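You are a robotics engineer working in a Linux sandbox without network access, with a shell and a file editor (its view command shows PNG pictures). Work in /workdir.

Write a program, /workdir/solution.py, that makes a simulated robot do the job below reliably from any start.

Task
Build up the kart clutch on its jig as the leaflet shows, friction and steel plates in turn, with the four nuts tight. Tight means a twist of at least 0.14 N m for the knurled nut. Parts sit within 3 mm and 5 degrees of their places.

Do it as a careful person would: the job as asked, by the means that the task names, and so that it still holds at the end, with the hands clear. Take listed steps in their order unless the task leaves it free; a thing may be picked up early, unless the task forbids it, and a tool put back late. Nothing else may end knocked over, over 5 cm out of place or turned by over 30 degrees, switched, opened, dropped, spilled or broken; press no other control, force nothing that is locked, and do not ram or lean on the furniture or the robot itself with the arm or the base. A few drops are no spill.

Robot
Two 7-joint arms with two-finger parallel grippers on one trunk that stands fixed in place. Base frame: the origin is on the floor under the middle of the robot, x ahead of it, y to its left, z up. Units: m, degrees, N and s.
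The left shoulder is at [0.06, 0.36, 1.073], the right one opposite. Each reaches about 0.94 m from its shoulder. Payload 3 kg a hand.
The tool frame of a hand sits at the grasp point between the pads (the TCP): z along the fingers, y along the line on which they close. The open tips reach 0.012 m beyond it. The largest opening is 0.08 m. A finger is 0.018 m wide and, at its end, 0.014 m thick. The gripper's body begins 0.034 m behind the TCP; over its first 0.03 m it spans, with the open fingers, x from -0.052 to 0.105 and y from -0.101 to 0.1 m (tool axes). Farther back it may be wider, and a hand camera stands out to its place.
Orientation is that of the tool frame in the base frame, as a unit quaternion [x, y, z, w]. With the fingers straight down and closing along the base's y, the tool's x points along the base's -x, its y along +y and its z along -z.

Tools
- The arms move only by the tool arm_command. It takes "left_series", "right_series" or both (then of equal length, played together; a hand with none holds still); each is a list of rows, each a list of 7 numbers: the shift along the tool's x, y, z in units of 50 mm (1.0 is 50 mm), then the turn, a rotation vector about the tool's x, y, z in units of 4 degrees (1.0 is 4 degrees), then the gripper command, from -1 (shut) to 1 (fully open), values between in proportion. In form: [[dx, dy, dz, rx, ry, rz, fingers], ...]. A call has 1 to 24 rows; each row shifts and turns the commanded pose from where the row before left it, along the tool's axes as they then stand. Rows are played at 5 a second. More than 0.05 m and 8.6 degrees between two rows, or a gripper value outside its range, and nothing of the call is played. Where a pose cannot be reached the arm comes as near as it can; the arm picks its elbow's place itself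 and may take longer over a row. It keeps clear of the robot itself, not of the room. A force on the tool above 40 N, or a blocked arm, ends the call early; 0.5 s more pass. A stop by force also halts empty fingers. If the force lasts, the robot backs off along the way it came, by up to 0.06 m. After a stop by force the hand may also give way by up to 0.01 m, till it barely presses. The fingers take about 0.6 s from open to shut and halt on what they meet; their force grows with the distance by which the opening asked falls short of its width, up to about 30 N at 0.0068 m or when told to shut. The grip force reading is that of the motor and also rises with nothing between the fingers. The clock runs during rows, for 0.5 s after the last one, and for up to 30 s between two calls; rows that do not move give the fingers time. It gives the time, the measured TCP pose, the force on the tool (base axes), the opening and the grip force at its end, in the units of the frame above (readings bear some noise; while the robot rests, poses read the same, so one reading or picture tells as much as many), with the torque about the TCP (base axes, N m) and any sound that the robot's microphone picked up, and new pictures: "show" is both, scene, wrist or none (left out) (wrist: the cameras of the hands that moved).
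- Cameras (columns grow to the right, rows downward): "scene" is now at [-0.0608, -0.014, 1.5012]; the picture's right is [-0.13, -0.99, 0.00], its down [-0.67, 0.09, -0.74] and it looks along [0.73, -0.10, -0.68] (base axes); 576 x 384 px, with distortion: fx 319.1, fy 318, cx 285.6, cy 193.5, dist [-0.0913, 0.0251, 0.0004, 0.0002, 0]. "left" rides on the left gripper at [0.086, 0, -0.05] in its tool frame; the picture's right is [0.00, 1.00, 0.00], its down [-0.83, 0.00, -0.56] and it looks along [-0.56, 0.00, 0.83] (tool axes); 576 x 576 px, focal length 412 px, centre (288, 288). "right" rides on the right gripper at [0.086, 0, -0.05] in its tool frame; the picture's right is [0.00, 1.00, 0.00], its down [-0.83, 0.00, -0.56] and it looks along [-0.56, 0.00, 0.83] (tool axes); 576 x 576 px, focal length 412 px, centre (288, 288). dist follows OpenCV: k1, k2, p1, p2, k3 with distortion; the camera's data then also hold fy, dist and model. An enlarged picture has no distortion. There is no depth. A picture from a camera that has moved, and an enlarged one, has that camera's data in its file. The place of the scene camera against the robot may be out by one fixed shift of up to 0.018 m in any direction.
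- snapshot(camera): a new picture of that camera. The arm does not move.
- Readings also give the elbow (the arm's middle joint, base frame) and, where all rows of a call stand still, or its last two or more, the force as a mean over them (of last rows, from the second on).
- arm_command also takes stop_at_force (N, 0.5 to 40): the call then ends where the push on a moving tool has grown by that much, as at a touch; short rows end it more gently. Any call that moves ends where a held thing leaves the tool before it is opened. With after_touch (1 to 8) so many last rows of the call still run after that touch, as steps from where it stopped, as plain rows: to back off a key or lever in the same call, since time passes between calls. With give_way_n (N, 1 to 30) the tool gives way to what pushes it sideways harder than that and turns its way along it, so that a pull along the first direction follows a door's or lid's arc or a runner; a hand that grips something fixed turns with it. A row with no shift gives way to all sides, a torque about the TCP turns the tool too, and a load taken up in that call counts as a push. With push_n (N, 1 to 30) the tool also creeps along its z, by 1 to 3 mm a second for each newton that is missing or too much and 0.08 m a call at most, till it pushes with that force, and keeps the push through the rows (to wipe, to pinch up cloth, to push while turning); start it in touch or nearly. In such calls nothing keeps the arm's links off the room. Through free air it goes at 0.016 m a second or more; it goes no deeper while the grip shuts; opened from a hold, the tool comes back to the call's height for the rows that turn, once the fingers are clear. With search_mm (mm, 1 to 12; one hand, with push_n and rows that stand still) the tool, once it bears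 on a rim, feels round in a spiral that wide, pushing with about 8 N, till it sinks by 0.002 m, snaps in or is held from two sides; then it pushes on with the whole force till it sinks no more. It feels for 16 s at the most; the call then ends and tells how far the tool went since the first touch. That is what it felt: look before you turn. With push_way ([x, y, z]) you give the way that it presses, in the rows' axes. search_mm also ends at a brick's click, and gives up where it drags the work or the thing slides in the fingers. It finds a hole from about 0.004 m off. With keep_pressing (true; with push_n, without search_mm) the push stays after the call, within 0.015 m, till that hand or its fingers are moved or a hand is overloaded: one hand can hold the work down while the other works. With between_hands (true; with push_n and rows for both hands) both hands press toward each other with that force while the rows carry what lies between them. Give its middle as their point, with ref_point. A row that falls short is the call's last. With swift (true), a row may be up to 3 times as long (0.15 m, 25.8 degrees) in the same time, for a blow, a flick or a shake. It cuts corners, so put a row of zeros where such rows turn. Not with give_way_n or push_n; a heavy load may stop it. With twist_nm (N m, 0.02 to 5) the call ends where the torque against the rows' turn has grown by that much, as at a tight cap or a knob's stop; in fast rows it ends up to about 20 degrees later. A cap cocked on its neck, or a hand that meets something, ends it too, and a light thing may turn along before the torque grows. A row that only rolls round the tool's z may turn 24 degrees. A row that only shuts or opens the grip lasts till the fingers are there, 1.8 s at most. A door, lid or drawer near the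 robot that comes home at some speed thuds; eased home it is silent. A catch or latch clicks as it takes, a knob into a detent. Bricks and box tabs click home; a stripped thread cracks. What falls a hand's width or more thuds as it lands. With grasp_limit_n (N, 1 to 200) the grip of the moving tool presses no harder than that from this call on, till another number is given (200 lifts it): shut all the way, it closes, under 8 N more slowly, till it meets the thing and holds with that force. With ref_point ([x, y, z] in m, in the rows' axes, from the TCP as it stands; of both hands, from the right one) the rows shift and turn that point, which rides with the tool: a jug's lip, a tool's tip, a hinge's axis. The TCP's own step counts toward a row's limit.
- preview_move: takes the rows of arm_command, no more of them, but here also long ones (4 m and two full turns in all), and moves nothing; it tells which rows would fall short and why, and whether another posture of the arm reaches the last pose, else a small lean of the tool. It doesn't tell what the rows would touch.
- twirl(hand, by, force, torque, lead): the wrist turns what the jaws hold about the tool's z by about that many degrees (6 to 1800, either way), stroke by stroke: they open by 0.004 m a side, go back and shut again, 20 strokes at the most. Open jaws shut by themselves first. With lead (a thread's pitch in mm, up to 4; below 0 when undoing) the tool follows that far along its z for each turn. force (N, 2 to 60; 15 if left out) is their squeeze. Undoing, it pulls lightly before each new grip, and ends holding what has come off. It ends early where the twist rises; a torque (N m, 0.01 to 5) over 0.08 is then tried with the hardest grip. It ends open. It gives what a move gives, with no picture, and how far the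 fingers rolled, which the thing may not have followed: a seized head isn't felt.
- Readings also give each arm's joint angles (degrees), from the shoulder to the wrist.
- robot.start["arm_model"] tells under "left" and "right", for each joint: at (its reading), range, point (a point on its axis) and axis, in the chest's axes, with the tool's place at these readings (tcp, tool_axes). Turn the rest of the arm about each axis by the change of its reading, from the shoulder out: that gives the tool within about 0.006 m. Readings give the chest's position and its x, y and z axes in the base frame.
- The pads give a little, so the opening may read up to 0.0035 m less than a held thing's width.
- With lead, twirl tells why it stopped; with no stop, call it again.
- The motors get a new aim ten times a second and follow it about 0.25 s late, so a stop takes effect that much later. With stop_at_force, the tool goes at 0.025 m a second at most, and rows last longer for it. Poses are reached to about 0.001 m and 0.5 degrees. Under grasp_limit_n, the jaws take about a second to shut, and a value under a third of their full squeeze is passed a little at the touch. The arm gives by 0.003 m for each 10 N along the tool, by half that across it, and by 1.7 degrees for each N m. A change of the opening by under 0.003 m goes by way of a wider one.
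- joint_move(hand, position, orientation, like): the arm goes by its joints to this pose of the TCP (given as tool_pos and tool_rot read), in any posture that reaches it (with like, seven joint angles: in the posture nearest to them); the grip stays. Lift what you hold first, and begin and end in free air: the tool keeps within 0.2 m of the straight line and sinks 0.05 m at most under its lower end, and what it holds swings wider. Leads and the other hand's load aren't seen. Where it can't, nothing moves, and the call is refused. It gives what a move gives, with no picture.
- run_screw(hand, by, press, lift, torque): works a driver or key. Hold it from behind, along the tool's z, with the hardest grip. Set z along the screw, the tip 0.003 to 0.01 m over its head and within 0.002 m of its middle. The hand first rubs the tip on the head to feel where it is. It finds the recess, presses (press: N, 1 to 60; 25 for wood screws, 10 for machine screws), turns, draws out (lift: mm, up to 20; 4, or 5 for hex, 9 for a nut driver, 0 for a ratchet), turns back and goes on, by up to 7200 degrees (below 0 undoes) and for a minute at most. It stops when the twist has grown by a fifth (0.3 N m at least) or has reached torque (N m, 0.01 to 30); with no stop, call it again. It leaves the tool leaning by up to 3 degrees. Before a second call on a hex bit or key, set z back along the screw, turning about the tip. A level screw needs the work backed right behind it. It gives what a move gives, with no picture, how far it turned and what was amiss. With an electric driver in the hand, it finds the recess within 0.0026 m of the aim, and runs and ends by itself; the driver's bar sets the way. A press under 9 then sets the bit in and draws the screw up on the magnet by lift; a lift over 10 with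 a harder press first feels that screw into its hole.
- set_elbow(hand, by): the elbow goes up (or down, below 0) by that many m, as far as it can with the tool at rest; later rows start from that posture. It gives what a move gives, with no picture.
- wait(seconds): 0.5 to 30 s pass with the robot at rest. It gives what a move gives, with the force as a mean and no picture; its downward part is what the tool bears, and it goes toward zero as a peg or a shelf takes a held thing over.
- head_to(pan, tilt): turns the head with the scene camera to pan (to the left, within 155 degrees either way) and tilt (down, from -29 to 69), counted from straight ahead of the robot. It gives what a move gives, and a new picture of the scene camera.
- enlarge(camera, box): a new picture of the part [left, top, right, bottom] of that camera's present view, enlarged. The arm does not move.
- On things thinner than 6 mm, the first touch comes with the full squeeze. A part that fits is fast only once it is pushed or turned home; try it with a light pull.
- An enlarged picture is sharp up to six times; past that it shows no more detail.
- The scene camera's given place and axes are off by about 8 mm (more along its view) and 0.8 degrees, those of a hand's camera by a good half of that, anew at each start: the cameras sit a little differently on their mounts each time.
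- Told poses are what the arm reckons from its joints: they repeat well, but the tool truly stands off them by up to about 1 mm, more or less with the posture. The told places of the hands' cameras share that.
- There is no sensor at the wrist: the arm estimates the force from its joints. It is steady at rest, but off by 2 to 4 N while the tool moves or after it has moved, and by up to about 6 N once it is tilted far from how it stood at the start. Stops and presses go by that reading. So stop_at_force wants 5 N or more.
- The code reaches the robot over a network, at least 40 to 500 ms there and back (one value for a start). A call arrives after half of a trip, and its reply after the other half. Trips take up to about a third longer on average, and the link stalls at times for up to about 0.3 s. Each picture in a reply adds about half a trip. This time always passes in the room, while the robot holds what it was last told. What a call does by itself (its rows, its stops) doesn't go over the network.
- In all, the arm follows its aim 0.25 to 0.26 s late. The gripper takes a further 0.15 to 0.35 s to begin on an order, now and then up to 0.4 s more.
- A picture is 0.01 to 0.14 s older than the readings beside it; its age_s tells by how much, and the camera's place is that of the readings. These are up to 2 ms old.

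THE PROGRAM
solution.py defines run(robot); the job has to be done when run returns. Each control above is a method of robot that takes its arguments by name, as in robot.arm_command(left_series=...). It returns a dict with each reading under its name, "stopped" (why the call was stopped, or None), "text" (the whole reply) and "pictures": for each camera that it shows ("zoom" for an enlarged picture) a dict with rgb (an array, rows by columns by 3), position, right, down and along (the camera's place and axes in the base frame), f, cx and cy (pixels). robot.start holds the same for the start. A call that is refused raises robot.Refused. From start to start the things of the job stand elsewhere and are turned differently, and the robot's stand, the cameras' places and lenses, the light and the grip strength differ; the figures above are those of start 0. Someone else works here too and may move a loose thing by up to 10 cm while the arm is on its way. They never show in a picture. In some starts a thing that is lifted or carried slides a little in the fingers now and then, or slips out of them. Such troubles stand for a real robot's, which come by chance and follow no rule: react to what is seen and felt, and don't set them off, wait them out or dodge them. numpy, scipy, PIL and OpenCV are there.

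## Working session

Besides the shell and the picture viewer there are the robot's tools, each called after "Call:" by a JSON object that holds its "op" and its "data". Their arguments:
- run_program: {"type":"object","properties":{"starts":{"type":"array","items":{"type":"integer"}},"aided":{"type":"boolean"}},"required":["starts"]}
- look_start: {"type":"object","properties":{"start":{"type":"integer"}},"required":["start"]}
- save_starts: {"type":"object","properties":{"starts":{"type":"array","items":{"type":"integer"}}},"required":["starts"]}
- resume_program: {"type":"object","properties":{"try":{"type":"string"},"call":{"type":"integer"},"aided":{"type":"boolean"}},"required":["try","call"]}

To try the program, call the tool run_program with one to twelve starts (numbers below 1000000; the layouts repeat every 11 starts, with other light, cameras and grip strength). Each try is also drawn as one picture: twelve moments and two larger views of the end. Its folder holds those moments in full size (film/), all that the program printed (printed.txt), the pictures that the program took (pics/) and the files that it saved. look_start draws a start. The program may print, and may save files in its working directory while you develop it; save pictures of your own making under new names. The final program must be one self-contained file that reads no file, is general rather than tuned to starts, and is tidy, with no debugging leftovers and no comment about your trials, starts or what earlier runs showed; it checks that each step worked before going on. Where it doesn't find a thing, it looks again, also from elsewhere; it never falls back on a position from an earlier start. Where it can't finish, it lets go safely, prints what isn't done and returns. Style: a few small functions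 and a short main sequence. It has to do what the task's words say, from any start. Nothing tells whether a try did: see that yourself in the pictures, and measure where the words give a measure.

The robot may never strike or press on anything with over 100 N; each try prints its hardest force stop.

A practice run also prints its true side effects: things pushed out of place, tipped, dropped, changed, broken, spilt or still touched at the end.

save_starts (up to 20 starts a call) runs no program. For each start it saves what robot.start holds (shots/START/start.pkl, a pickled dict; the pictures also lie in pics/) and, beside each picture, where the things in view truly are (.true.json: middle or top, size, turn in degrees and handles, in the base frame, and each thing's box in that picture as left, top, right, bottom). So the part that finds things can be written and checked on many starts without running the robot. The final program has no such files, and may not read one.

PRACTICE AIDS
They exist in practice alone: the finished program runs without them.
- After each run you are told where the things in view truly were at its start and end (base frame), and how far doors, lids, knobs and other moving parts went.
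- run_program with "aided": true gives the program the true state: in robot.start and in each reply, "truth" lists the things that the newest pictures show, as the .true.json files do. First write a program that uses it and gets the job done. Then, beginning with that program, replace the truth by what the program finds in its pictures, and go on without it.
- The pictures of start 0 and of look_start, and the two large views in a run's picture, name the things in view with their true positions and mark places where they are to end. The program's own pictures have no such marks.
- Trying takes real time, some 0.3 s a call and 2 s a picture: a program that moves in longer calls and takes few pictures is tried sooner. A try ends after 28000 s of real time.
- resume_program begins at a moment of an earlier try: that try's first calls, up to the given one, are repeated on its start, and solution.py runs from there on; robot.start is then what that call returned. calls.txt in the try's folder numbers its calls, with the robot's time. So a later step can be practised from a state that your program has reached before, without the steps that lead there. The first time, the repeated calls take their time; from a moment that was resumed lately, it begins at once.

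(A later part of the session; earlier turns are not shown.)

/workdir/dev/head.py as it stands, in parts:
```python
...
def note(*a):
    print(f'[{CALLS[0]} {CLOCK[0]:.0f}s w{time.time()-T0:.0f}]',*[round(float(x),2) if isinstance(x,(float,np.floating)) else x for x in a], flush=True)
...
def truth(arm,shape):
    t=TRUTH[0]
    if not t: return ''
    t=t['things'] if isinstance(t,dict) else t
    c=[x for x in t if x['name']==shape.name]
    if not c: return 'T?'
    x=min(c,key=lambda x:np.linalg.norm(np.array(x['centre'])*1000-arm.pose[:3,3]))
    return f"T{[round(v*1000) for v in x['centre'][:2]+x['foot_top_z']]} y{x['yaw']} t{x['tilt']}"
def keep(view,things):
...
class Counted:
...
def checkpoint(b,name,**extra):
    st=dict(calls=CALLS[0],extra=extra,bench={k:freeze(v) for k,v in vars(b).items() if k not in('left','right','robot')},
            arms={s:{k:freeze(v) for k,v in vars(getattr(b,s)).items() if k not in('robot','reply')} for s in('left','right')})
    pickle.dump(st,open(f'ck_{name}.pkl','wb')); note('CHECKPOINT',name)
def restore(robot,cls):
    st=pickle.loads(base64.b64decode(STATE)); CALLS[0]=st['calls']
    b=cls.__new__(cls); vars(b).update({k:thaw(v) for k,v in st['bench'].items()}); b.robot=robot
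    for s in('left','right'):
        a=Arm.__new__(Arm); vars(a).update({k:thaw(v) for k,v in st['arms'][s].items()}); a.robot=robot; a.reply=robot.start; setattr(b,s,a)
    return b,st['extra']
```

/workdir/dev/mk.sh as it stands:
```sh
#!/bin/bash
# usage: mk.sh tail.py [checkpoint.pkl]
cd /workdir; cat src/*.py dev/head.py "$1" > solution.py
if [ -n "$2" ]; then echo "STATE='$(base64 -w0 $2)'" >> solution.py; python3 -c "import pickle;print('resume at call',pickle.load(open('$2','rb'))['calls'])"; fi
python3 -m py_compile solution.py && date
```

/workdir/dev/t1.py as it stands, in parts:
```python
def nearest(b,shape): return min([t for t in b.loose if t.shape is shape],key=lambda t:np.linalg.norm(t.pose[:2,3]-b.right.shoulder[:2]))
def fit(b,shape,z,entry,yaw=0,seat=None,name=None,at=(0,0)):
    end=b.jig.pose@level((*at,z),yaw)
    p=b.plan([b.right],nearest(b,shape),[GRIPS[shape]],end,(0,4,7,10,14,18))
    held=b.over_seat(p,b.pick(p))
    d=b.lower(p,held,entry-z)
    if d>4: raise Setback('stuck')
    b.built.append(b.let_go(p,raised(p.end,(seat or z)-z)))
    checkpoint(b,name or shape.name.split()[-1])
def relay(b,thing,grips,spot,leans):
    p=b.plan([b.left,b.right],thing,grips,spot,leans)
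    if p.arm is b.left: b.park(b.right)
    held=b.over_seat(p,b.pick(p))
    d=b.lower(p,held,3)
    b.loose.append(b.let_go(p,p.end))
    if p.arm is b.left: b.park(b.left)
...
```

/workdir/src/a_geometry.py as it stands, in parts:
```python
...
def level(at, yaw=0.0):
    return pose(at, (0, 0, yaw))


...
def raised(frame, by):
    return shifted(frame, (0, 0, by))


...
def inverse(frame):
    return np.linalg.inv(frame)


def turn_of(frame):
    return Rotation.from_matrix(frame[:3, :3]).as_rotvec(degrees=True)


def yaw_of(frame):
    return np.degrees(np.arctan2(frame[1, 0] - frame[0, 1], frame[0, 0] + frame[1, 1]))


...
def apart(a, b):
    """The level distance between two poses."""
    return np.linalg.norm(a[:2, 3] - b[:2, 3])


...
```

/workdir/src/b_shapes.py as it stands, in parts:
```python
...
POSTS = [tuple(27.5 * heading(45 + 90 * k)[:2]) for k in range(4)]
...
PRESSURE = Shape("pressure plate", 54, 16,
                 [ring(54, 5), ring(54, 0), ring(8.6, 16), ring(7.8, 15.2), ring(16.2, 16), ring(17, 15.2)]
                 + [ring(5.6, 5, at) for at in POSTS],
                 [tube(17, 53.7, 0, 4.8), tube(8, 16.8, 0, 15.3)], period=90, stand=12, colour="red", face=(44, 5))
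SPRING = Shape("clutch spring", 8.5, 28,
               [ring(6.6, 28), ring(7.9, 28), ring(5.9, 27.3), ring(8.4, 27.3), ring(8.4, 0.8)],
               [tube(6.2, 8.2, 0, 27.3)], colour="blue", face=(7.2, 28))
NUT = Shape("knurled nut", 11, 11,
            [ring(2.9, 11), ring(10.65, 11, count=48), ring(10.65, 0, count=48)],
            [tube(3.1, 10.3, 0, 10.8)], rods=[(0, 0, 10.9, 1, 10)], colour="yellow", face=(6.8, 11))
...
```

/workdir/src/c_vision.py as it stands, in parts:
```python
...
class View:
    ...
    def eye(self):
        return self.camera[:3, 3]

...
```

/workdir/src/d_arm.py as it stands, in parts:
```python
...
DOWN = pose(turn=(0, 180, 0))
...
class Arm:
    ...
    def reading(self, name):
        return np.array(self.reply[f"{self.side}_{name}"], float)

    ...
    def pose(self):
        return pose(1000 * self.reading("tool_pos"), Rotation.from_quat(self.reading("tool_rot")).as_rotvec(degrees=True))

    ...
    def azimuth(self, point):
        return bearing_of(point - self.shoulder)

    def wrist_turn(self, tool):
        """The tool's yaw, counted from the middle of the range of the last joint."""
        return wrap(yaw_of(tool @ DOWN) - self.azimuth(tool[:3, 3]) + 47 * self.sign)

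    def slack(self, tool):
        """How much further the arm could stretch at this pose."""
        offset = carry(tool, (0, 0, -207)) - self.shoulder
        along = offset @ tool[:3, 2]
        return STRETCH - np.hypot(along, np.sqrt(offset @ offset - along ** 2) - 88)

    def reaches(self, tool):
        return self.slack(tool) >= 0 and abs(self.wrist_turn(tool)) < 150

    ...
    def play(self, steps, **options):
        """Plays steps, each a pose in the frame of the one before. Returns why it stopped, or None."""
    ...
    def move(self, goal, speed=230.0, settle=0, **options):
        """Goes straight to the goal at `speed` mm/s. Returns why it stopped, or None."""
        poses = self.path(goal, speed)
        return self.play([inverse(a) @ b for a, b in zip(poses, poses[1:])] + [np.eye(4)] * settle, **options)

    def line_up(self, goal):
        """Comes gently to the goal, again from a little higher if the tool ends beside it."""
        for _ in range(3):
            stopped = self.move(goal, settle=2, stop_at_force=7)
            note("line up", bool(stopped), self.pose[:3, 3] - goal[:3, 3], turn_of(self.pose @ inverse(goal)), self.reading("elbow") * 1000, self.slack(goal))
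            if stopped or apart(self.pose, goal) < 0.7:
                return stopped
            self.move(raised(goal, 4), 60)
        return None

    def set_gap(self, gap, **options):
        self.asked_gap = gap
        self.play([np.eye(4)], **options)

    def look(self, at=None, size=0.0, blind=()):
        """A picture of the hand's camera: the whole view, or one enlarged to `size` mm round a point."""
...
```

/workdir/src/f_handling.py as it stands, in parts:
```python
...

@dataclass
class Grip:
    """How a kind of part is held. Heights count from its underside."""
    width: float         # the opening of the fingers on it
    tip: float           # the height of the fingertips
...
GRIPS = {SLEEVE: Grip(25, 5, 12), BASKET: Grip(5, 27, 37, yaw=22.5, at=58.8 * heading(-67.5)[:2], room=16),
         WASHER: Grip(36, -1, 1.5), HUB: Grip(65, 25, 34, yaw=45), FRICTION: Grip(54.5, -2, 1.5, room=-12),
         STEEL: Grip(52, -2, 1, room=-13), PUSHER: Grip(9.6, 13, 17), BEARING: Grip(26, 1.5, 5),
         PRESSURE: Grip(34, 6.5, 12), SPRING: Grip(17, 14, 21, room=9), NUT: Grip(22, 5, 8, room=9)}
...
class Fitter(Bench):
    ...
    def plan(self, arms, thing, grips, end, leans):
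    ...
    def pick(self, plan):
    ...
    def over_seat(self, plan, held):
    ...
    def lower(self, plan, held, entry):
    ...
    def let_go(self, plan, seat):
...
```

```bash
cd /workdir; ls runs | tail -1; grep -v "loose\|CHECK" runs/013*/printed.txt | cut -c1-170
```

```text
013_start0
[132 208s w174] stand rails [ 688.38 -361.    739.97] yaw 98.0 tilt 0.0 q 1.00
[132 208s w174] stand rails [658.54  35.72 739.97] yaw 84.0 tilt 0.0 q 1.00
[132 208s w174] stand rails [671.56 194.91 739.97] yaw 84.0 tilt 0.0 q 1.00
[132 208s w174] stand rails [ 715.03 -518.4   739.97] yaw 98.0 tilt 0.0 q 1.00
[132 208s w174] stand rails [861.4   -6.7  739.97] yaw 102.0 tilt 0.0 q 1.00
[132 208s w174] stand rails [829.37 150.7  739.97] yaw 104.0 tilt 0.0 q 1.00
[132 208s w174] stand stand [ 723.93 -129.14  739.97] yaw 0.0 tilt 0.0 q 1.00
[132 208s w175] plan friction plate right lean 7 merit 20.06 yaws -4.72 0.05
[135 225s w190] hover friction plate [659.06  35.54 751.97] yaw -4.6 tilt 0.0 q 0.67 [ 0.52 -0.17 -0.  ] T[659, 35, 752, 755] y-95.0 t0
[136 228s w192] line up False [-0.3  -0.04  1.02] [-0.08 -0.11  0.25] [ 318.  -211.  1207.1] 93.34
[137 229s w194] down False [-0.5  -0.14 -0.28] [-0.1  0.7  1.7]
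[138 235s w202] shut 52.8 0.0 [-0.5   0.06 -0.18] [0.5 0.8 3.7]
[140 239s w208] carried 52.9 [-0.3 -0.5 -0.4] None
[141 239s w209] over seat friction plate [ 834.9  -169.84  852.42] yaw 0.2 tilt 0.5 q 0.60 [-0.43 -0.21  0.15] [ 0.06  0.06 -0.1 ] T[834, -170, 852, 856] y-90.0 t0
[142 242s w213] line up False [ 0.14 -0.2   0.73] [ 0.02 -0.05 -0.3 ] [ 371.2 -298.9 1151.9] 23.86
[143 243s w215] lowered True [-0.06 -0.1  -0.07] [0.1 0.6 2.7]
[147 247s w224] placed friction plate [ 834.87 -169.64  786.83] yaw -0.2 tilt 0.2 q 0.70 [-0.24  0.28 -0.26] T[835, -170, 787, 790] y-90.0 t0
[147 247s w224] plan steel plate right lean 7 merit 20.3 yaws 9.63 0.01
[151 252s w231] hover steel plate [ 688.43 -361.19  751.97] yaw 9.6 tilt 0.0 q 0.67 [ 0.05 -0.19 -0.  ] T[688, -361, 752, 754] y-80.0 t0
[152 254s w233] line up False [-0.32  0.2   0.42] [-0.45 -0.05 -0.28] [ 322.  -391.2 1265.1] 185.66
[153 255s w234] down False [-0.12 -0.2  -0.18] [-0.6  0.6  2.8]
[154 261s w242] shut 51.8 0.1 [-0.22 -0.1  -0.18] [-0.7  0.2  3.2]
[156 265s w248] carried 51.8 [-2.  -0.3 -0.3] None
[157 265s w250] over seat steel plate [ 835.09 -170.63  852.11] yaw -0.3 tilt 0.4 q 0.52 [ 0.12 -0.41 -0.25] [-0.02 -0.1  -0.1 ] T[834, -171, 852, 855] y-90.0 t0
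[158 268s w253] line up False [0.25 0.5  0.92] [ 0.09 -0.31  0.26] [ 371.3 -298.9 1153.8] 24.78
[159 269s w255] lowered False [ 0.15 -0.1  -0.48] [0.5 0.4 0.2]
[163 273s w263] placed steel plate [ 835.22 -169.37  789.94] yaw -0.2 tilt 0.1 q 0.62 [ 0.11  0.56 -0.46] T[835, -170, 790, 792] y-90.0 t0
[173 290s w283] calibration left [1.76 1.2  1.01] [0.14 0.14 0.01] [ 775.21 -171.27  750.03] -0.13 [0.91 0.03 0.03]
[173 290s w283] plan friction plate left lean 0 merit 24.39 yaws -4.72 -6.0
[178 296s w290] hover friction plate [671.4  193.47 751.97] yaw -4.8 tilt 0.0 q 0.71 [-0.16 -1.44  0.  ] T[672, 195, 752, 755] y-95.0 t0
[179 298s w293] line up False [0.   0.43 0.13] [-0.35 -0.1   0.2 ] [ 311.9  259.9 1255. ] 157.86
[180 300s w294] down False [ 0.1  -0.27 -0.37] [2.  1.2 0.2]
[181 305s w301] shut 52.9 0.1 [ 0.2  -0.07 -0.17] [1.2 1.6 0.5]
[183 309s w305] carried 52.9 [-0.1  2.2  0.6] None
[184 309s w307] over seat friction plate [658.53  34.91 853.19] yaw -6.0 tilt 0.1 q 0.63 [-0.16 -0.87  0.12] [-0.03  0.11 -0.06] T[659, 36, 853, 857] y-96.0 t0
[185 314s w312] line up False [ 0.01 -0.52  0.32] [ 0.08  0.1  -0.  ] [ 303.9  200.9 1222.1] 109.84
[186 315s w314] lowered True [0.11 0.18 0.52] [-0.5 -0.1  1.7]
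[190 319s w319] placed friction plate [658.71  35.95 752.02] yaw -6.1 tilt 0.1 q 0.70 [0.17 0.23 0.05] T[659, 37, 752, 755] y-96.0 t0
[192 324s w324] plan friction plate right lean 7 merit 20.05 yaws -6.05 0.05
[195 330s w330] hover friction plate [659.54  37.31 752.02] yaw -6.0 tilt 0.0 q 0.67 [0.83 1.37 0.  ] T[659, 37, 752, 755] y-96.0 t0
[196 332s w332] line up False [ 0.02  0.26 -0.03] [ 0.15 -0.01 -0.22] [ 325. -221. 1203.] 91.61
[197 333s w334] down False [-0.28 -0.24  0.07] [-0.7  0.7  0.9]
[198 339s w340] shut 52.8 0.1 [ 0.12 -0.44  0.17] [-0.7  0.1  0.5]
[200 343s w345] carried 52.9 [0.2 0.6 0. ] None
[201 343s w347] over seat friction plate [ 835.47 -170.18  852.34] yaw -0.3 tilt 0.3 q 0.57 [-0.25 -0.36  0.11] [ 0.18 -0.03 -0.26] T[835, -170, 852, 856] y-91.0 t0
[202 346s w349] line up False [-0.36 -0.31  0.64] [ 0.03 -0.13 -0.1 ] [ 373.  -306.1 1150.1] 23.64
[203 347s w353] lowered False [-0.36 -0.11 -0.16] [ 0.4 -0.5  2.3]
[207 351s w362] placed friction plate [ 835.27 -169.92  792.43] yaw -0.3 tilt 0.1 q 0.67 [ 0.16  0.   -0.17] T[835, -170, 792, 796] y-90.0 t0
[207 351s w362] plan steel plate right lean 7 merit 20.19 yaws 9.56 0.01
[211 356s w367] hover steel plate [ 715.24 -518.71  751.97] yaw 9.6 tilt 0.0 q 0.69 [ 0.21 -0.31 -0.  ] T[715, -519, 752, 754] y-80.0 t0
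[212 359s w369] line up False [ 0.18 -0.08  0.12] [-0.13  0.2  -0.15] [ 319.1 -474.9 1235. ] 139.24
[213 360s w370] down False [-0.02 -0.28  0.42] [0.  0.3 1.9]
[214 366s w375] shut 51.8 0.1 [-0.02 -0.18  0.32] [0.5 0.1 2.1]
[216 370s w380] carried 51.8 [0.4 0.6 0.8] None
[217 370s w382] over seat steel plate [ 835.06 -169.53  850.16] yaw 0.1 tilt 0.3 q 0.54 [ 0.31 -0.38 -0.01] [-0.01  0.11 -0.15] T[834, -170, 850, 853] y-90.0 t0
[218 373s w384] line up False [ 0.2  -0.29 -0.33] [-0.1   0.27  0.09] [ 373.1 -308.  1150.9] 26.65
[219 374s w386] lowered False [ 0.3  -0.39 -0.43] [-1.1 -0.3  0.2]
[223 378s w391] placed steel plate [ 835.54 -170.23  795.68] yaw -0.3 tilt 0.2 q 0.71 [ 0.43 -0.3  -0.21] T[835, -171, 796, 798] y-90.0 t0
[223 378s w391] plan friction plate left lean 7 merit 22.2 yaws 11.65 -6.0
[228 389s w400] hover friction plate [829.31 148.89 751.97] yaw 11.4 tilt 0.0 q 0.68 [-0.06 -1.8  -0.  ] T[830, 150, 752, 755] y-79.0 t0
[229 392s w403] line up False [ 0.34 -0.26 -0.58] [ 0.21 -0.01  0.18] [ 363.1  245.  1112. ] 16.97
[230 393s w404] down False [-0.06 -0.06 -0.48] [0.3 0.1 0.9]
[231 398s w413] shut 52.8 0.1 [ 0.04 -0.06 -0.28] [-0.4 -0.6  1.3]
[233 402s w418] carried 52.9 [-0.3  0.5  0.8] None
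[234 402s w419] over seat friction plate [659.29  34.46 853.73] yaw -5.7 tilt 0.3 q 0.63 [ 0.42 -0.65 -0.14] [0.1  0.21 0.06] T[660, 35, 853, 858] y-96.0 t0
[235 408s w426] line up False [ 0.15 -0.4  -0.94] [ 0.26  0.01 -0.19] [ 291.   192.1 1231. ] 133.85
[236 409s w427] lowered True [0.25 0.7  0.16] [-0.9 -0.2  1.1]
[240 412s w432] placed friction plate [658.94  36.31 751.72] yaw -6.1 tilt 0.1 q 0.68 [ 0.4   0.59 -0.25] T[659, 38, 752, 755] y-96.0 t0
[242 417s w436] plan friction plate right lean 7 merit 20.05 yaws -6.14 0.05
[245 424s w443] hover friction plate [660.09  37.31 751.72] yaw -6.1 tilt 0.0 q 0.65 [1.15 1.   0.  ] T[659, 38, 752, 755] y-96.0 t0
[246 426s w445] line up False [-0.83 -0.63 -0.03] [ 0.04 -0.24 -0.47] [ 334.9 -236.  1199. ] 91.09
[248 429s w447] line up False [-0.43 -0.23  0.77] [ 0.12 -0.24  0.11] [ 335. -236. 1199.] 91.09
[249 430s w449] down False [-0.23 -0.33 -0.93] [ 0.1 -0.5  1.2]
[250 435s w455] shut 52.8 0.0 [-0.23 -0.33 -0.83] [0.1 0.5 0.8]
[252 440s w461] carried 52.9 [0.2 1.  1.3] None
[253 440s w463] over seat friction plate [ 833.25 -170.3   853.51] yaw -0.3 tilt 0.3 q 0.60 [-0.55 -0.28  0.1 ] [ 0.15 -0.03 -0.06] T[832, -171, 853, 858] y-91.0 t0
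[254 442s w466] line up False [ 0.4  -0.28  0.32] [-0.12 -0.02  0.  ] [ 375.2 -317.  1145.9] 24.17
[255 444s w469] lowered False [ 0.7  -0.08  0.62] [-0.5  0.5  4.3]
[259 448s w480] placed friction plate [ 835.29 -169.96  798.09] yaw -0.3 tilt 0.1 q 0.62 [ 0.18 -0.04 -0.01] T[835, -170, 798, 801] y-90.0 t0
[259 448s w480] plan pusher right lean 4 merit 20.65 yaws 15.0 0.01
[263 453s w486] hover pusher [ 724.67 -129.16  747.97] yaw 15.0 tilt 0.0 q 0.65 [ 0.74 -0.01  0.  ] T[724, -129, 748, 768] y-91.0 t0
[264 455s w487] line up False [ 0.01 -0.19  0.03] [ 0.07 -0.15 -0.05] [ 354.  -330.  1213.1] 104.45
[265 457s w488] down False [ 0.11 -0.09 -0.37] [-0.8  1.   0.5]
[266 458s w490] shut 8.6 30.0 [ 0.11 -0.09 -0.17] [-0.5  1.1  1. ]
[268 462s w496] carried 8.6 [-0.5  0.2  0.3] None
[269 462s w497] over seat pusher [ 834.63 -171.01  852.62] yaw 0.0 tilt 0.3 q 0.57 [-0.01 -0.1   0.15] [ 0.13 -0.11 -0.  ] T[834, -172, 853, 873] y-106.0 t1
[270 465s w502] line up False [0.04 0.88 0.72] [-0.25 -0.19  0.03] [ 377. -313. 1136.] 14.66
[272 467s w504] line up False [-0.46  0.28  0.52] [-0.13  0.27  0.03] [ 377.1 -313.1 1134.9] 14.66
[273 468s w507] lowered True [-0.46  0.08 -0.18] [-0.4 -0.5  2.6]
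[277 472s w513] placed pusher [ 834.78 -169.99  792.46] yaw 0.0 tilt 0.3 q 0.72 [-0.33 -0.07 -0.64] T[834, -170, 793, 813] y-106.0 t0
[277 472s w514] plan release bearing right lean 7 merit 22.12 yaws 45.0 0.01
[280 477s w518] hover release bearing [ 717.64 -177.94  739.97] yaw 45.0 tilt 0.0 q 0.76 [ 0.39  0.1  -0.  ] T[717, -178, 740, 748] y-101.0 t0
[281 479s w520] line up False [-0.42 -0.24  0.02] [ 0.06  0.08 -0.24] [ 355.  -374.2 1212.1] 128.82
[282 480s w521] down False [-0.32 -0.14 -0.48] [0.5 0.8 2.5]
[283 482s w522] shut 24.5 29.3 [-0.32 -0.24  0.52] [-0.1  1.3  1.8]
[285 486s w527] carried 24.5 [-0.3  0.6  0.9] None
[286 486s w528] over seat release bearing [ 834.95 -170.22  850.77] yaw -0.2 tilt 1.1 q 0.73 [ 0.04 -0.09 -2.4 ] [-1.03  0.45  0.  ] T[835, -170, 850, 859] y-146.0 t1
[287 489s w532] line up False [ 0.82 -0.07 -0.12] [-0.06  0.15  0.25] [ 372.8 -317.9 1156.1] 28.16
[289 491s w535] line up False [-0.18 -0.07 -0.32] [-0.03 -0.3  -0.22] [ 371.8 -318.  1158.9] 28.16
[290 492s w538] lowered False [ 0.22  0.73 -0.02] [-0.6  0.2  0.5]
[294 496s w545] placed release bearing [ 835.35 -169.98  805.  ] yaw 0.0 tilt 0.4 q 0.78 [ 0.24 -0.05 -0.1 ] T[835, -170, 805, 813] y-146.0 t0
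Traceback (most recent call last):
  File "solution.py", line 971, in run
    relay(b,nearest(b,PRESSURE),[GRIPS[PRESSURE]],slot,L); checkpoint(b,'pnear')
    ~~~~~^^^^^^^^^^^^^^^^^^^^^^^^^^^^^^^^^^^^^^^^^^^^^^^^
  File "solution.py", line 950, in relay
    if p.arm is b.left: b.park(b.right)
       ^^^^^
AttributeError: 'NoneType' object has no attribute 'arm'
```

```bash
cd /workdir && python3 - <<'E'
s=open('src/f_handling.py').read()
s=s.replace('''

@dataclass
class Plan''','''BY_THE_BOSS = [Grip(34, 6.5, 12, yaw=yaw) for yaw in range(0, 90, 15)]


@dataclass
class Plan''')
open('src/f_handling.py','w').write(s)
s=open('src/d_arm.py').read()
s=s.replace(''', turn_of(self.pose @ inverse(goal)), self.reading("elbow") * 1000, self.slack(goal))''',')')
open('src/d_arm.py','w').write(s)
s=open('dev/t1.py').read()
s=s[:s.index('def run')]
open('dev/t0.py','w').write(s)
open('dev/t1.py','w').write(s+'''def tw(arm,**k):
    arm.reply=arm.robot.twirl(hand='right',**k); t=arm.reply['text']
    note('TWIRL',k,arm.reply['stopped'],'|',[l for l in t.split('\\n') if not l.startswith(('left_','right_','chest','head','clock'))],arm.pose[:3,3],yaw_of(arm.pose@DOWN),arm.gap,arm.force)
def run(robot):
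    robot=Counted(robot)
    b,_=restore(robot,Fitter)
    slot=raised(min(b.stands,key=lambda s:apart(s.pose,level((660,35,0)))).pose,12)
    L=(0,14,21,28,35,-14,-21,-28,-35)
    relay(b,nearest(b,PRESSURE),BY_THE_BOSS,slot,L); checkpoint(b,'pnear')
    fit(b,PRESSURE,61.5,88)
    for k,at in enumerate(POSTS): fit(b,SPRING,66.5,88,at=at,name=f'sp{k}')
    arm=b.right
    end=b.jig.pose@level((*POSTS[2],101))
    p=b.plan([arm],nearest(b,NUT),[GRIPS[NUT]],end,(0,))
    held=b.over_seat(p,b.pick(p))
    b.lower(p,held,3)
    checkpoint(b,'nut_on',held=held)
    for by in (360,720,1800,1800):
        tw(arm,by=by,lead=1.0,force=15,torque=0.2)
        v=arm.look(arm.pose[:3,3],60); keep(v,[]); note(truth(arm,NUT))
''')
E
dev/mk.sh dev/t1.py runs/013_start0/ck_bearing.pkl
```

```text
resume at call 294
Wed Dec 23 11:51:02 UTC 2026
```

Call:
{"op": "resume_program", "data": {"try": "013_start0", "call": 294, "aided": true}}

```text
start 0: the program ran to its end; ended at 843 s after 117 calls; force stops 0; side effects: none; picture: runs/014_start0/film.png
truly, at the start (base frame, m): bronze sleeve middle [0.738, -0.082, 0.749], turned -93.0 degrees; clutch basket middle [0.856, -0.331, 0.763], turned -112.0 degrees; thrust washer middle [0.723, -0.243, 0.75], turned -93.0 degrees; clutch hub middle [0.95, -0.494, 0.77], turned -79.0 degrees; friction plate middle [0.659, 0.035, 0.754], turned -95.0 degrees; steel plate middle [0.688, -0.361, 0.753], turned -80.0 degrees; friction plate middle [0.672, 0.195, 0.754], turned -95.0 degrees; steel plate middle [0.715, -0.519, 0.753], turned -80.0 degrees; friction plate middle [0.83, 0.15, 0.754], turned -79.0 degrees; pusher middle [0.724, -0.129, 0.758], turned -91.0 degrees; release bearing middle [0.717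, -0.178, 0.744], turned -101.0 degrees; pressure plate middle [0.862, -0.007, 0.76], turned -79.0 degrees; clutch spring middle [0.667, -0.059, 0.754], turned -96.0 degrees; clutch spring middle [0.68, -0.131, 0.754], turned -96.0 degrees; clutch spring middle [0.655, -0.199, 0.754], turned -80.0 degrees; clutch spring middle [0.656, -0.252, 0.754], turned -100.0 degrees
truly, at the end (base frame, m): clutch basket middle [0.835, -0.17, 0.785], turned -93.0 degrees; clutch hub middle [0.835, -0.17, 0.813], turned -2.0 degrees; friction plate middle [0.835, -0.17, 0.789], turned -92.0 degrees; friction plate middle [0.835, -0.17, 0.794], turned -92.0 degrees; friction plate middle [0.835, -0.17, 0.799], turned -92.0 degrees; pressure plate middle [0.835, -0.17, 0.809], turned 178.0 degrees; clutch spring middle [0.853, -0.19, 0.82], turned -84.0 degrees; clutch spring middle [0.815, -0.189, 0.82], turned -69.0 degrees; clutch spring middle [0.817, -0.151, 0.82], turned -68.0 degrees; clutch spring middle [0.854, -0.152, 0.82], turned -72.0 degrees; knurled nut middle [0.592, -0.105, 0.745], turned -85.0 degrees; knurled nut middle [0.638, -0.13, 0.745], turned -97.0 degrees; knurled nut middle [0.613, -0.186, 0.745], turned -107.0 degrees; knurled nut middle [0.815, -0.189, 0.839], turned -51.0 degrees; pusher block middle [0.724, -0.13, 0.748], turned -91.0 degrees; washer rest middle [0.724, -0.243, 0.744], turned -93.0 degrees
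yaw 30.0 tilt 0.0 q 0.70 [0.66 0.36 0.  ] T[667, -59, 740, 768] y-96.0 t0
[381 635s w451] line up False [-0.22 -0.04  0.55]
[382 636s w452] down False [-0.02 -0.14  0.05] [0.6 0.2 2. ]
[383 638s w453] shut 15.8 30.5 [-0.02 -0.14  0.05] [ 0.4 -0.3  1.7]
[385 642s w459] carried 15.8 [-0.6  0.8  1.9] None
[386 642s w460] over seat clutch spring [ 854.85 -189.29  852.16] yaw 45.0 tilt 0.6 q 0.65 [ 0.13 -0.13  0.28] [ 0.29  0.34 -0.  ] T[854, -190, 852, 880] y-82.0 t0
[387 644s w463] line up False [0.47 0.29 1.15]
[388 646s w467] lowered True [ 0.47 -0.01  0.15] [ 0.5 -0.1  2.7]
[392 650s w473] placed clutch spring [ 854.69 -189.52  806.77] yaw 45.0 tilt 0.3 q 0.64 [ 0.13 -0.16  0.17] T[854, -190, 806, 834] y-82.0 t0
[392 650s w473] CHECKPOINT sp3
[392 650s w473] plan knurled nut right lean 0 merit 24.52 yaws 15.0 0.01
[395 654s w477] hover knurled nut [ 599.24 -264.91  739.97] yaw 15.0 tilt 0.0 q 0.63 [0.36 0.07 0.  ] T[638, -130, 740, 751] y-97.0 t0
[396 656s w479] line up False [0.06 0.51 0.53]
[397 658s w480] down False [ 0.26  0.21 -0.17] [-1.3 -0.2  1.2]
[398 659s w482] shut 20.2 30.2 [ 0.26  0.21 -0.27] [-1.   0.4  1.7]
[400 663s w488] carried 20.2 [-0.2 -0.2  0.5] None
[401 663s w490] over seat knurled nut [ 816.5  -189.43  853.49] yaw 0.2 tilt 0.9 q 0.62 [ 0.02 -0.26 -0.08] [0.69 0.26 0.  ] T[638, -130, 740, 751] y-97.0 t0
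[402 665s w492] line up False [-0.38 -0.59 -0.4 ]
[403 666s w497] lowered False [-0.18 -0.09 -0.3 ] [-0.3  0.8  1.6]
[403 666s w497] CHECKPOINT nut_on
[404 694s w586] TWIRL {'by': 360, 'lead': 1.0, 'force': 15, 'torque': 0.2} None | ['fingers rolled: 360.0', 'strokes: 4'] [ 815.6 -188.6  856.4] 0.34 32.5 [-0.5  0.3  0.6]
[405 694s w587] T[638, -130, 740, 751] y-97.0 t0
[406 744s w743] TWIRL {'by': 720, 'lead': 1.0, 'force': 15, 'torque': 0.2} None | ['fingers rolled: 720.0', 'strokes: 6'] [ 815.1 -189.2  853.6] -0.23 32.6 [ 0.8 -0.1  0.9]
[407 744s w745] T[638, -130, 740, 751] y-97.0 t0
[408 807s w956] TWIRL {'by': 1800, 'lead': 1.0, 'force': 15, 'torque': 0.2} None | ['fingers rolled: 990.0', 'strokes: 7'] [ 816.1 -188.8  852. ] -90.97 32.5 [-0.1  0.8  1.2]
[409 807s w958] T[638, -130, 740, 751] y-97.0 t0
[410 843s w1074] TWIRL {'by': 1800, 'lead': 1.0, 'force': 15, 'torque': 0.2} the twist at the wrist rose to the torque asked for | ['fingers rolled: 213.0', 'strokes: 4', 'stopped: the twist at the wrist rose to the torque asked for'] [ 814.3 -187.9  852.7] 55.95 33.1 [0.1 0.7 2. ]
[411 843s w1075] T[638, -130, 740, 751] y-97.0 t0
```

```bash
cd /workdir; ls runs | tail -1; grep -v "loose\|CHECK\|line up\|carried\|down False" runs/014*/printed.txt | cut -c1-170 | head -44
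```

```text
014_start0
[294 0s w287] plan pressure plate left lean -35 merit 12.91 yaws 161.57 54.0
[300 509s w297] hover pressure plate [861.67  -7.47 751.97] yaw 101.6 tilt 0.0 q 0.73 [ 0.28 -0.77 -0.  ] T[862, -7, 752, 768] y-79.0 t0
[303 514s w303] shut 33.0 29.9 [ 0.13 -0.43  0.04] [-2.1 -1.   3. ]
[307 525s w317] over seat pressure plate [659.11  36.04 851.23] yaw -6.0 tilt 0.2 q 0.74 [ 0.53 -0.27 -0.85] [ 0.25  0.1  -0.21] T[659, 37, 851, 868] y174.0 t0
[309 531s w324] lowered True [-0.21  0.45 -0.53] [-0.3  1.  -0.7]
[313 535s w328] placed pressure plate [658.29  36.23 751.42] yaw -6.0 tilt 0.3 q 0.79 [-0.25  0.52 -0.55] T[658, 37, 752, 768] y174.0 t0
[315 540s w331] plan pressure plate right lean 7 merit 22.41 yaws -6.0 0.01
[318 545s w337] hover pressure plate [659.3   37.03 751.42] yaw -6.1 tilt 0.0 q 0.65 [1.01 0.79 0.  ] T[658, 37, 752, 768] y174.0 t0
[321 551s w342] shut 33.7 29.8 [-0.69 -0.22  0.07] [-0.2 -0.6  0.5]
[324 555s w350] over seat pressure plate [ 834.37 -171.43  853.92] yaw 0.1 tilt 0.2 q 0.58 [-0.58 -0.54  0.29] [0.11 0.06 0.21] T[833, -172, 854, 870] y-180.0 t0
[328 562s w359] lowered False [-0.29 -0.2  -0.18] [-0.4  0.6  0.5]
[332 566s w363] placed pressure plate [ 834.82 -170.11  801.33] yaw 0.3 tilt 0.1 q 0.61 [-0.29 -0.18 -0.27] T[834, -170, 801, 817] y-180.0 t0
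[332 566s w363] plan clutch spring right lean 14 merit 21.29 yaws 15.0 45.01
[335 570s w368] hover clutch spring [ 656.83 -251.93  739.97] yaw 15.0 tilt 0.0 q 0.68 [ 0.83 -0.08 -0.  ] T[656, -252, 740, 768] y-100.0 t0
[338 575s w371] shut 15.8 30.3 [ 0.21 -0.13 -0.49] [-0.5 -0.2  0.9]
[341 579s w376] over seat clutch spring [ 854.92 -150.65  852.19] yaw 44.8 tilt 0.3 q 0.63 [ 0.14 -0.14 -0.38] [ 0.43  0.35 -0.  ] T[854, -152, 852, 881] y-69.0 t1
[343 583s w381] lowered False [ 0.53  0.42 -0.31] [-0.8  1.3  1.1]
[347 587s w385] placed clutch spring [ 854.81 -150.75  806.7 ] yaw 45.0 tilt 0.4 q 0.64 [ 0.26 -0.28  0.11] T[855, -151, 806, 834] y-69.0 t0
[347 587s w386] plan clutch spring right lean 4 merit 23.66 yaws 15.0 30.01
[350 591s w389] hover clutch spring [ 656.02 -198.36  739.97] yaw 15.0 tilt 0.0 q 0.69 [ 0.79 -0.06  0.  ] T[655, -199, 740, 768] y-80.0 t0
[353 596s w392] shut 16.2 29.9 [ 0.56 -0.34  0.43] [-0.9  0.1  1.1]
[356 600s w400] over seat clutch spring [ 815.71 -150.58  853.62] yaw 30.3 tilt 1.0 q 0.61 [ 0.11 -0.18  0.05] [0.95 0.57 0.  ] T[815, -151, 854, 882] y-66.0 t0
[358 604s w406] lowered False [0.14 0.14 0.03] [0.9 1.  3.1]
[362 608s w413] placed clutch spring [ 815.98 -151.07  806.48] yaw 30.0 tilt 0.7 q 0.66 [ 0.32 -0.59 -0.12] T[815, -152, 806, 834] y-66.0 t0
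[362 608s w413] plan clutch spring right lean 0 merit 24.28 yaws 15.0 45.01
[365 612s w418] hover clutch spring [ 680.37 -131.05  739.97] yaw 15.0 tilt 0.0 q 0.69 [ 0.5  -0.19  0.  ] T[680, -131, 740, 768] y-96.0 t0
[368 616s w422] shut 15.8 30.1 [0.33 0.25 0.73] [-1.5  0.6  2.6]
[371 620s w430] over seat clutch spring [ 815.42 -189.21  852.79] yaw 44.9 tilt 0.6 q 0.60 [ 0.14 -0.13  0.22] [0.53 0.57 0.  ] T[815, -190, 853, 881] y-66.0 t1
[373 625s w437] lowered True [-0.23  0.33 -0.  ] [-0.3 -0.1  2.1]
[377 629s w444] placed clutch spring [ 815.55 -189.46  806.1 ] yaw 45.0 tilt 0.3 q 0.62 [-0.12 -0.09 -0.5 ] T[815, -190, 806, 834] y-66.0 t0
[377 629s w445] plan clutch spring right lean 10 merit 21.57 yaws 30.0 45.01
[380 632s w450] hover clutch spring [667.3  -58.7  739.97] yaw 30.0 tilt 0.0 q 0.70 [0.66 0.36 0.  ] T[667, -59, 740, 768] y-96.0 t0
[383 638s w453] shut 15.8 30.5 [-0.02 -0.14  0.05] [ 0.4 -0.3  1.7]
[386 642s w460] over seat clutch spring [ 854.85 -189.29  852.16] yaw 45.0 tilt 0.6 q 0.65 [ 0.13 -0.13  0.28] [ 0.29  0.34 -0.  ] T[854, -190, 852, 880] y-82.0 t0
[388 646s w467] lowered True [ 0.47 -0.01  0.15] [ 0.5 -0.1  2.7]
[392 650s w473] placed clutch spring [ 854.69 -189.52  806.77] yaw 45.0 tilt 0.3 q 0.64 [ 0.13 -0.16  0.17] T[854, -190, 806, 834] y-82.0 t0
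[392 650s w473] plan knurled nut right lean 0 merit 24.52 yaws 15.0 0.01
[395 654s w477] hover knurled nut [ 599.24 -264.91  739.97] yaw 15.0 tilt 0.0 q 0.63 [0.36 0.07 0.  ] T[638, -130, 740, 751] y-97.0 t0
[398 659s w482] shut 20.2 30.2 [ 0.26  0.21 -0.27] [-1.   0.4  1.7]
[401 663s w490] over seat knurled nut [ 816.5  -189.43  853.49] yaw 0.2 tilt 0.9 q 0.62 [ 0.02 -0.26 -0.08] [0.69 0.26 0.  ] T[638, -130, 740, 751] y-97.0 t0
[403 666s w497] lowered False [-0.18 -0.09 -0.3 ] [-0.3  0.8  1.6]
[404 694s w586] TWIRL {'by': 360, 'lead': 1.0, 'force': 15, 'torque': 0.2} None | ['fingers rolled: 360.0', 'strokes: 4'] [ 815.6 -188.6  856.4] 0.34 32.5 [-0.5  0.3  0.6
[405 694s w587] T[638, -130, 740, 751] y-97.0 t0
[406 744s w743] TWIRL {'by': 720, 'lead': 1.0, 'force': 15, 'torque': 0.2} None | ['fingers rolled: 720.0', 'strokes: 6'] [ 815.1 -189.2  853.6] -0.23 32.6 [ 0.8 -0.1  0.
```

```bash
cd /workdir && cat dev/t0.py > dev/t1.py && cat >> dev/t1.py <<'E'
PITCH=1.25
def swing(arm,poses,**o):
    return arm.play([inverse(a)@b for a,b in zip(poses,poses[1:])],**o)
def screw(b,p,held):
    arm=p.arm; hold=inverse(held)
    nut=arm.pose@held; axis=nut[:3,3].copy(); az=arm.azimuth(axis)
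    tool=lambda yaw,sink=0: level(axis-(0,0,sink),yaw)@p.grip.tool(p.lean)
    ys=[y for y in az+np.arange(-100,196,5) if arm.reaches(tool(y,4))]
    ys=[y for y in ys if all(arm.reaches(tool(x,4)) for x in np.linspace(az,y,10))]
    lo,hi=min(ys),max(ys); note('range',lo-az,hi-az)
    yaw=yaw_of(nut); total=0; per=22 if p.lean==0 else 12
    for k in range(40):
        n=int(np.ceil((yaw-lo)/per)); sink=total*PITCH/360
        arm.asked_gap=17
        st=swing(arm,[tool(y,sink+(yaw-y)*PITCH/360) for y in np.linspace(yaw,lo,n+1)],swift=True,twist_nm=0.12)
        now=az+47+arm.wrist_turn(arm.pose); total+=yaw-now
        note('stroke',k,round(total),(st or '')[:60],arm.pose[:3,3]-tool(now,total*PITCH/360)[:3,3],'F',arm.force,'T',arm.reading('ft_torque'),'gap',arm.gap,arm.reading('gripper_force'))
        if st and now>lo+30: break
        arm.set_gap(25.5); g=arm.gap
        n=int(np.ceil((hi-now)/22)); sink=min(total*PITCH/360,8)
        st2=swing(arm,[arm.pose]+[tool(y,sink) for y in np.linspace(now,hi,n+1)[1:]],swift=True)
        if k<3 or st2: note(' back',st2,g,arm.pose[:3,3]-tool(hi,sink)[:3,3],arm.force,arm.reading('ft_torque'))
        yaw=hi; arm.set_gap(17)
        if st: now=hi; break
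    arm.set_gap(0)
    for k in range(6):
        st=swing(arm,[tool(y) for y in np.linspace(now,now-5,3)])
        arm.play([np.eye(4)]*2)
        now-=5; t=arm.reading('ft_torque')
        note('tighten',az+47+arm.wrist_turn(arm.pose)-now,t,arm.force,arm.gap)
        if abs(t[2])>0.28: break
def run(robot):
    robot=Counted(robot)
    b,_=restore(robot,Fitter); arm=b.right
    for k,lean in ((2,0),(0,12),(1,0),(3,10)):
        end=b.jig.pose@level((*POSTS[k],101))
        p=b.plan([arm],nearest(b,NUT),[GRIPS[NUT]],end,(lean,))
        held=b.over_seat(p,b.pick(p))
        tool=p.end@inverse(held)
        arm.line_up(raised(tool,4))
        st=arm.move(raised(tool,-6),settle=2,stop_at_force=5)
        note('nut on',bool(st),(arm.pose@held)[:3,3],arm.force,arm.reading('ft_torque'))
        screw(b,p,held)
        p.grip=Grip(22,5,8,room=3.5)
        b.built.append(b.let_go(p,raised(p.end,-7.5)))
        checkpoint(b,f'n{k}')
E
dev/mk.sh dev/t1.py runs/014_start0/ck_sp3.pkl
```

```text
resume at call 392
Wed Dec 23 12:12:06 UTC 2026
```

Call:
{"op": "resume_program", "data": {"try": "014_start0", "call": 392, "aided": true}}

```text
start 0: the program ran to its end; ended at 932 s after 176 calls; force stops 0; side effects: none; picture: runs/015_start0/film.png
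truly, at the start (base frame, m): bronze sleeve middle [0.738, -0.082, 0.749], turned -93.0 degrees; clutch basket middle [0.856, -0.331, 0.763], turned -112.0 degrees; thrust washer middle [0.723, -0.243, 0.75], turned -93.0 degrees; clutch hub middle [0.95, -0.494, 0.77], turned -79.0 degrees; friction plate middle [0.659, 0.035, 0.754], turned -95.0 degrees; steel plate middle [0.688, -0.361, 0.753], turned -80.0 degrees; friction plate middle [0.672, 0.195, 0.754], turned -95.0 degrees; steel plate middle [0.715, -0.519, 0.753], turned -80.0 degrees; friction plate middle [0.83, 0.15, 0.754], turned -79.0 degrees; pusher middle [0.724, -0.129, 0.758], turned -91.0 degrees; release bearing middle [0.717, -0.178, 0.744], turned -101.0 degrees; pressure plate middle [0.862, -0.007, 0.76], turned -79.0 degrees; clutch spring middle [0.667, -0.059, 0.754], turned -96.0 degrees; clutch spring middle [0.68, -0.131, 0.754], turned -96.0 degrees; clutch spring middle [0.655, -0.199, 0.754], turned -80.0 degrees; clutch spring middle [0.656, -0.252, 0.754], turned -100.0 degrees
truly, at the end (base frame, m): clutch basket middle [0.834, -0.17, 0.785], turned -91.0 degrees; clutch hub middle [0.835, -0.17, 0.813], turned -1.0 degrees; friction plate middle [0.835, -0.17, 0.789], turned -91.0 degrees; friction plate middle [0.835, -0.17, 0.794], turned -91.0 degrees; friction plate middle [0.834, -0.17, 0.799], turned -91.0 degrees; pusher middle [0.835, -0.17, 0.803], turned -106.0 degrees; release bearing middle [0.835, -0.17, 0.809], turned -149.0 degrees; pressure plate middle [0.834, -0.17, 0.809], turned 179.0 degrees; clutch spring middle [0.854, -0.19, 0.82], turned -80.0 degrees; clutch spring middle [0.816, -0.19, 0.82], turned -70.0 degrees; clutch spring middle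 [0.816, -0.151, 0.82], turned -69.0 degrees; clutch spring middle [0.855, -0.152, 0.82], turned -75.0 degrees; knurled nut middle [0.816, -0.15, 0.839], turned -155.0 degrees; knurled nut middle [0.641, -0.132, 0.745], turned -93.0 degrees; knurled nut middle [0.855, -0.151, 0.845], turned 22.0 degrees; knurled nut middle [0.815, -0.189, 0.841], turned -31.0 degrees
 865s w914] stroke 7 2194  [-0.4   0.2   0.58] F [-0.1  2.3  1.5] T [-0.1  -0.07 -0.13] gap 20.3 14.4
[522 872s w953] stroke 8 2247 stopped in row 4 (right hand): the torque grew by the amount [ 0.2  -0.5  -0.04] F [ 0.  -2.1  1. ] T [-0.23 -0.07 -0.02] gap 20.5 14.0
[525 876s w973] tighten 0.45 [-0.04 -0.14  0.03] [1.2 0.9 1.4] 20.2
[527 878s w985] tighten 0.49 [-0.07 -0.1  -0.03] [3.4 0.6 0.1] 20.2
[529 880s w997] tighten 0.35 [-0.11 -0.12 -0.05] [1.5 0.7 1.1] 20.2
[531 882s w1010] tighten 0.35 [-0.05 -0.03 -0.1 ] [ 0.1 -0.6  0.9] 20.2
[533 884s w1022] tighten 0.41 [-0.12 -0.16  0.12] [0.1 0.  0.9] 20.2
[535 886s w1036] tighten 0.33 [-0.19 -0.16  0.04] [2.3 0.4 0.9] 20.2
[539 889s w1046] placed knurled nut [ 816.5  -149.82  833.99] yaw 45.0 tilt 0.7 q 0.76 [0.84 0.66 0.39] T[816, -150, 834, 845] y-157.0 t0
[539 889s w1046] CHECKPOINT n1
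[539 889s w1046] plan knurled nut right lean 10 merit 21.89 yaws 15.0 45.01
[542 895s w1052] hover knurled nut [ 638.65 -129.9   739.97] yaw 15.0 tilt 0.0 q 0.70 [ 0.68 -0.06 -0.  ] T[638, -130, 740, 751] y-97.0 t0
[543 897s w1054] line up False [-0.28 -0.53 -0.15]
[544 899s w1055] down False [-0.38  0.07  0.05] [-0.8  1.1  1.4]
[545 900s w1056] shut 20.0 29.3 [-0.28  0.07  0.05] [-1.   0.7  1.2]
[547 902s w1059] carried 0.0 [-1.  -0.8  0.6] stopped in row 1 (right hand): the held thing left the tool; the commanded pose is now the measured one
[548 902s w1060] over seat knurled nut [ 639.52 -130.02  862.92] yaw 14.9 tilt 0.3 q 0.27 [0.08 0.   5.15] [-0.    0.34  0.  ] T[641, -132, 740, 751] y-93.0 t0
[549 911s w1075] line up True [-25.46   8.12   2.43]
[550 912s w1080] nut on True [ 830.45 -182.83  847.63] [0.8 0.8 3.4] [-0.15 -0.05 -0.07]
[550 912s w1080] range -100.0 100.0
[551 914s w1090] stroke 0 51 stopped in row 6 (right hand): the torque grew by the amount [ 0.16 -1.67 -6.93] F [ 1.2 -2.6  1.1] T [-0.01 -0.35 -0.04] gap 17.4 1.4
[554 917s w1106] tighten 0.8 [-0.27 -0.14  0.  ] [ 2.  -1.2  0.7] 0.0
[556 919s w1115] tighten 0.34 [-0.02 -0.09  0.06] [ 2.2 -2.8  2.2] 0.0
[558 921s w1125] tighten 0.61 [-0.03 -0.14  0.02] [ 2.2 -2.5  1.2] 0.0
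[560 923s w1133] tighten 0.67 [-0.13 -0.36  0.  ] [ 1.5 -2.2  2. ] 0.0
[562 925s w1141] tighten 0.65 [ 0.11 -0.38  0.03] [ 1.5 -3.9  1.7] 0.0
[564 927s w1150] tighten 0.73 [-0.01 -0.16  0.12] [ 1.3 -4.6  3.2] 0.0
[568 932s w1166] placed knurled nut [ 854.28 -189.46  830.31] yaw 45.0 tilt 0.3 q 0.24 [-0.28 -0.1  -3.29] T[816, -150, 834, 845] y-155.0 t0
[568 932s w1166] CHECKPOINT n3
```

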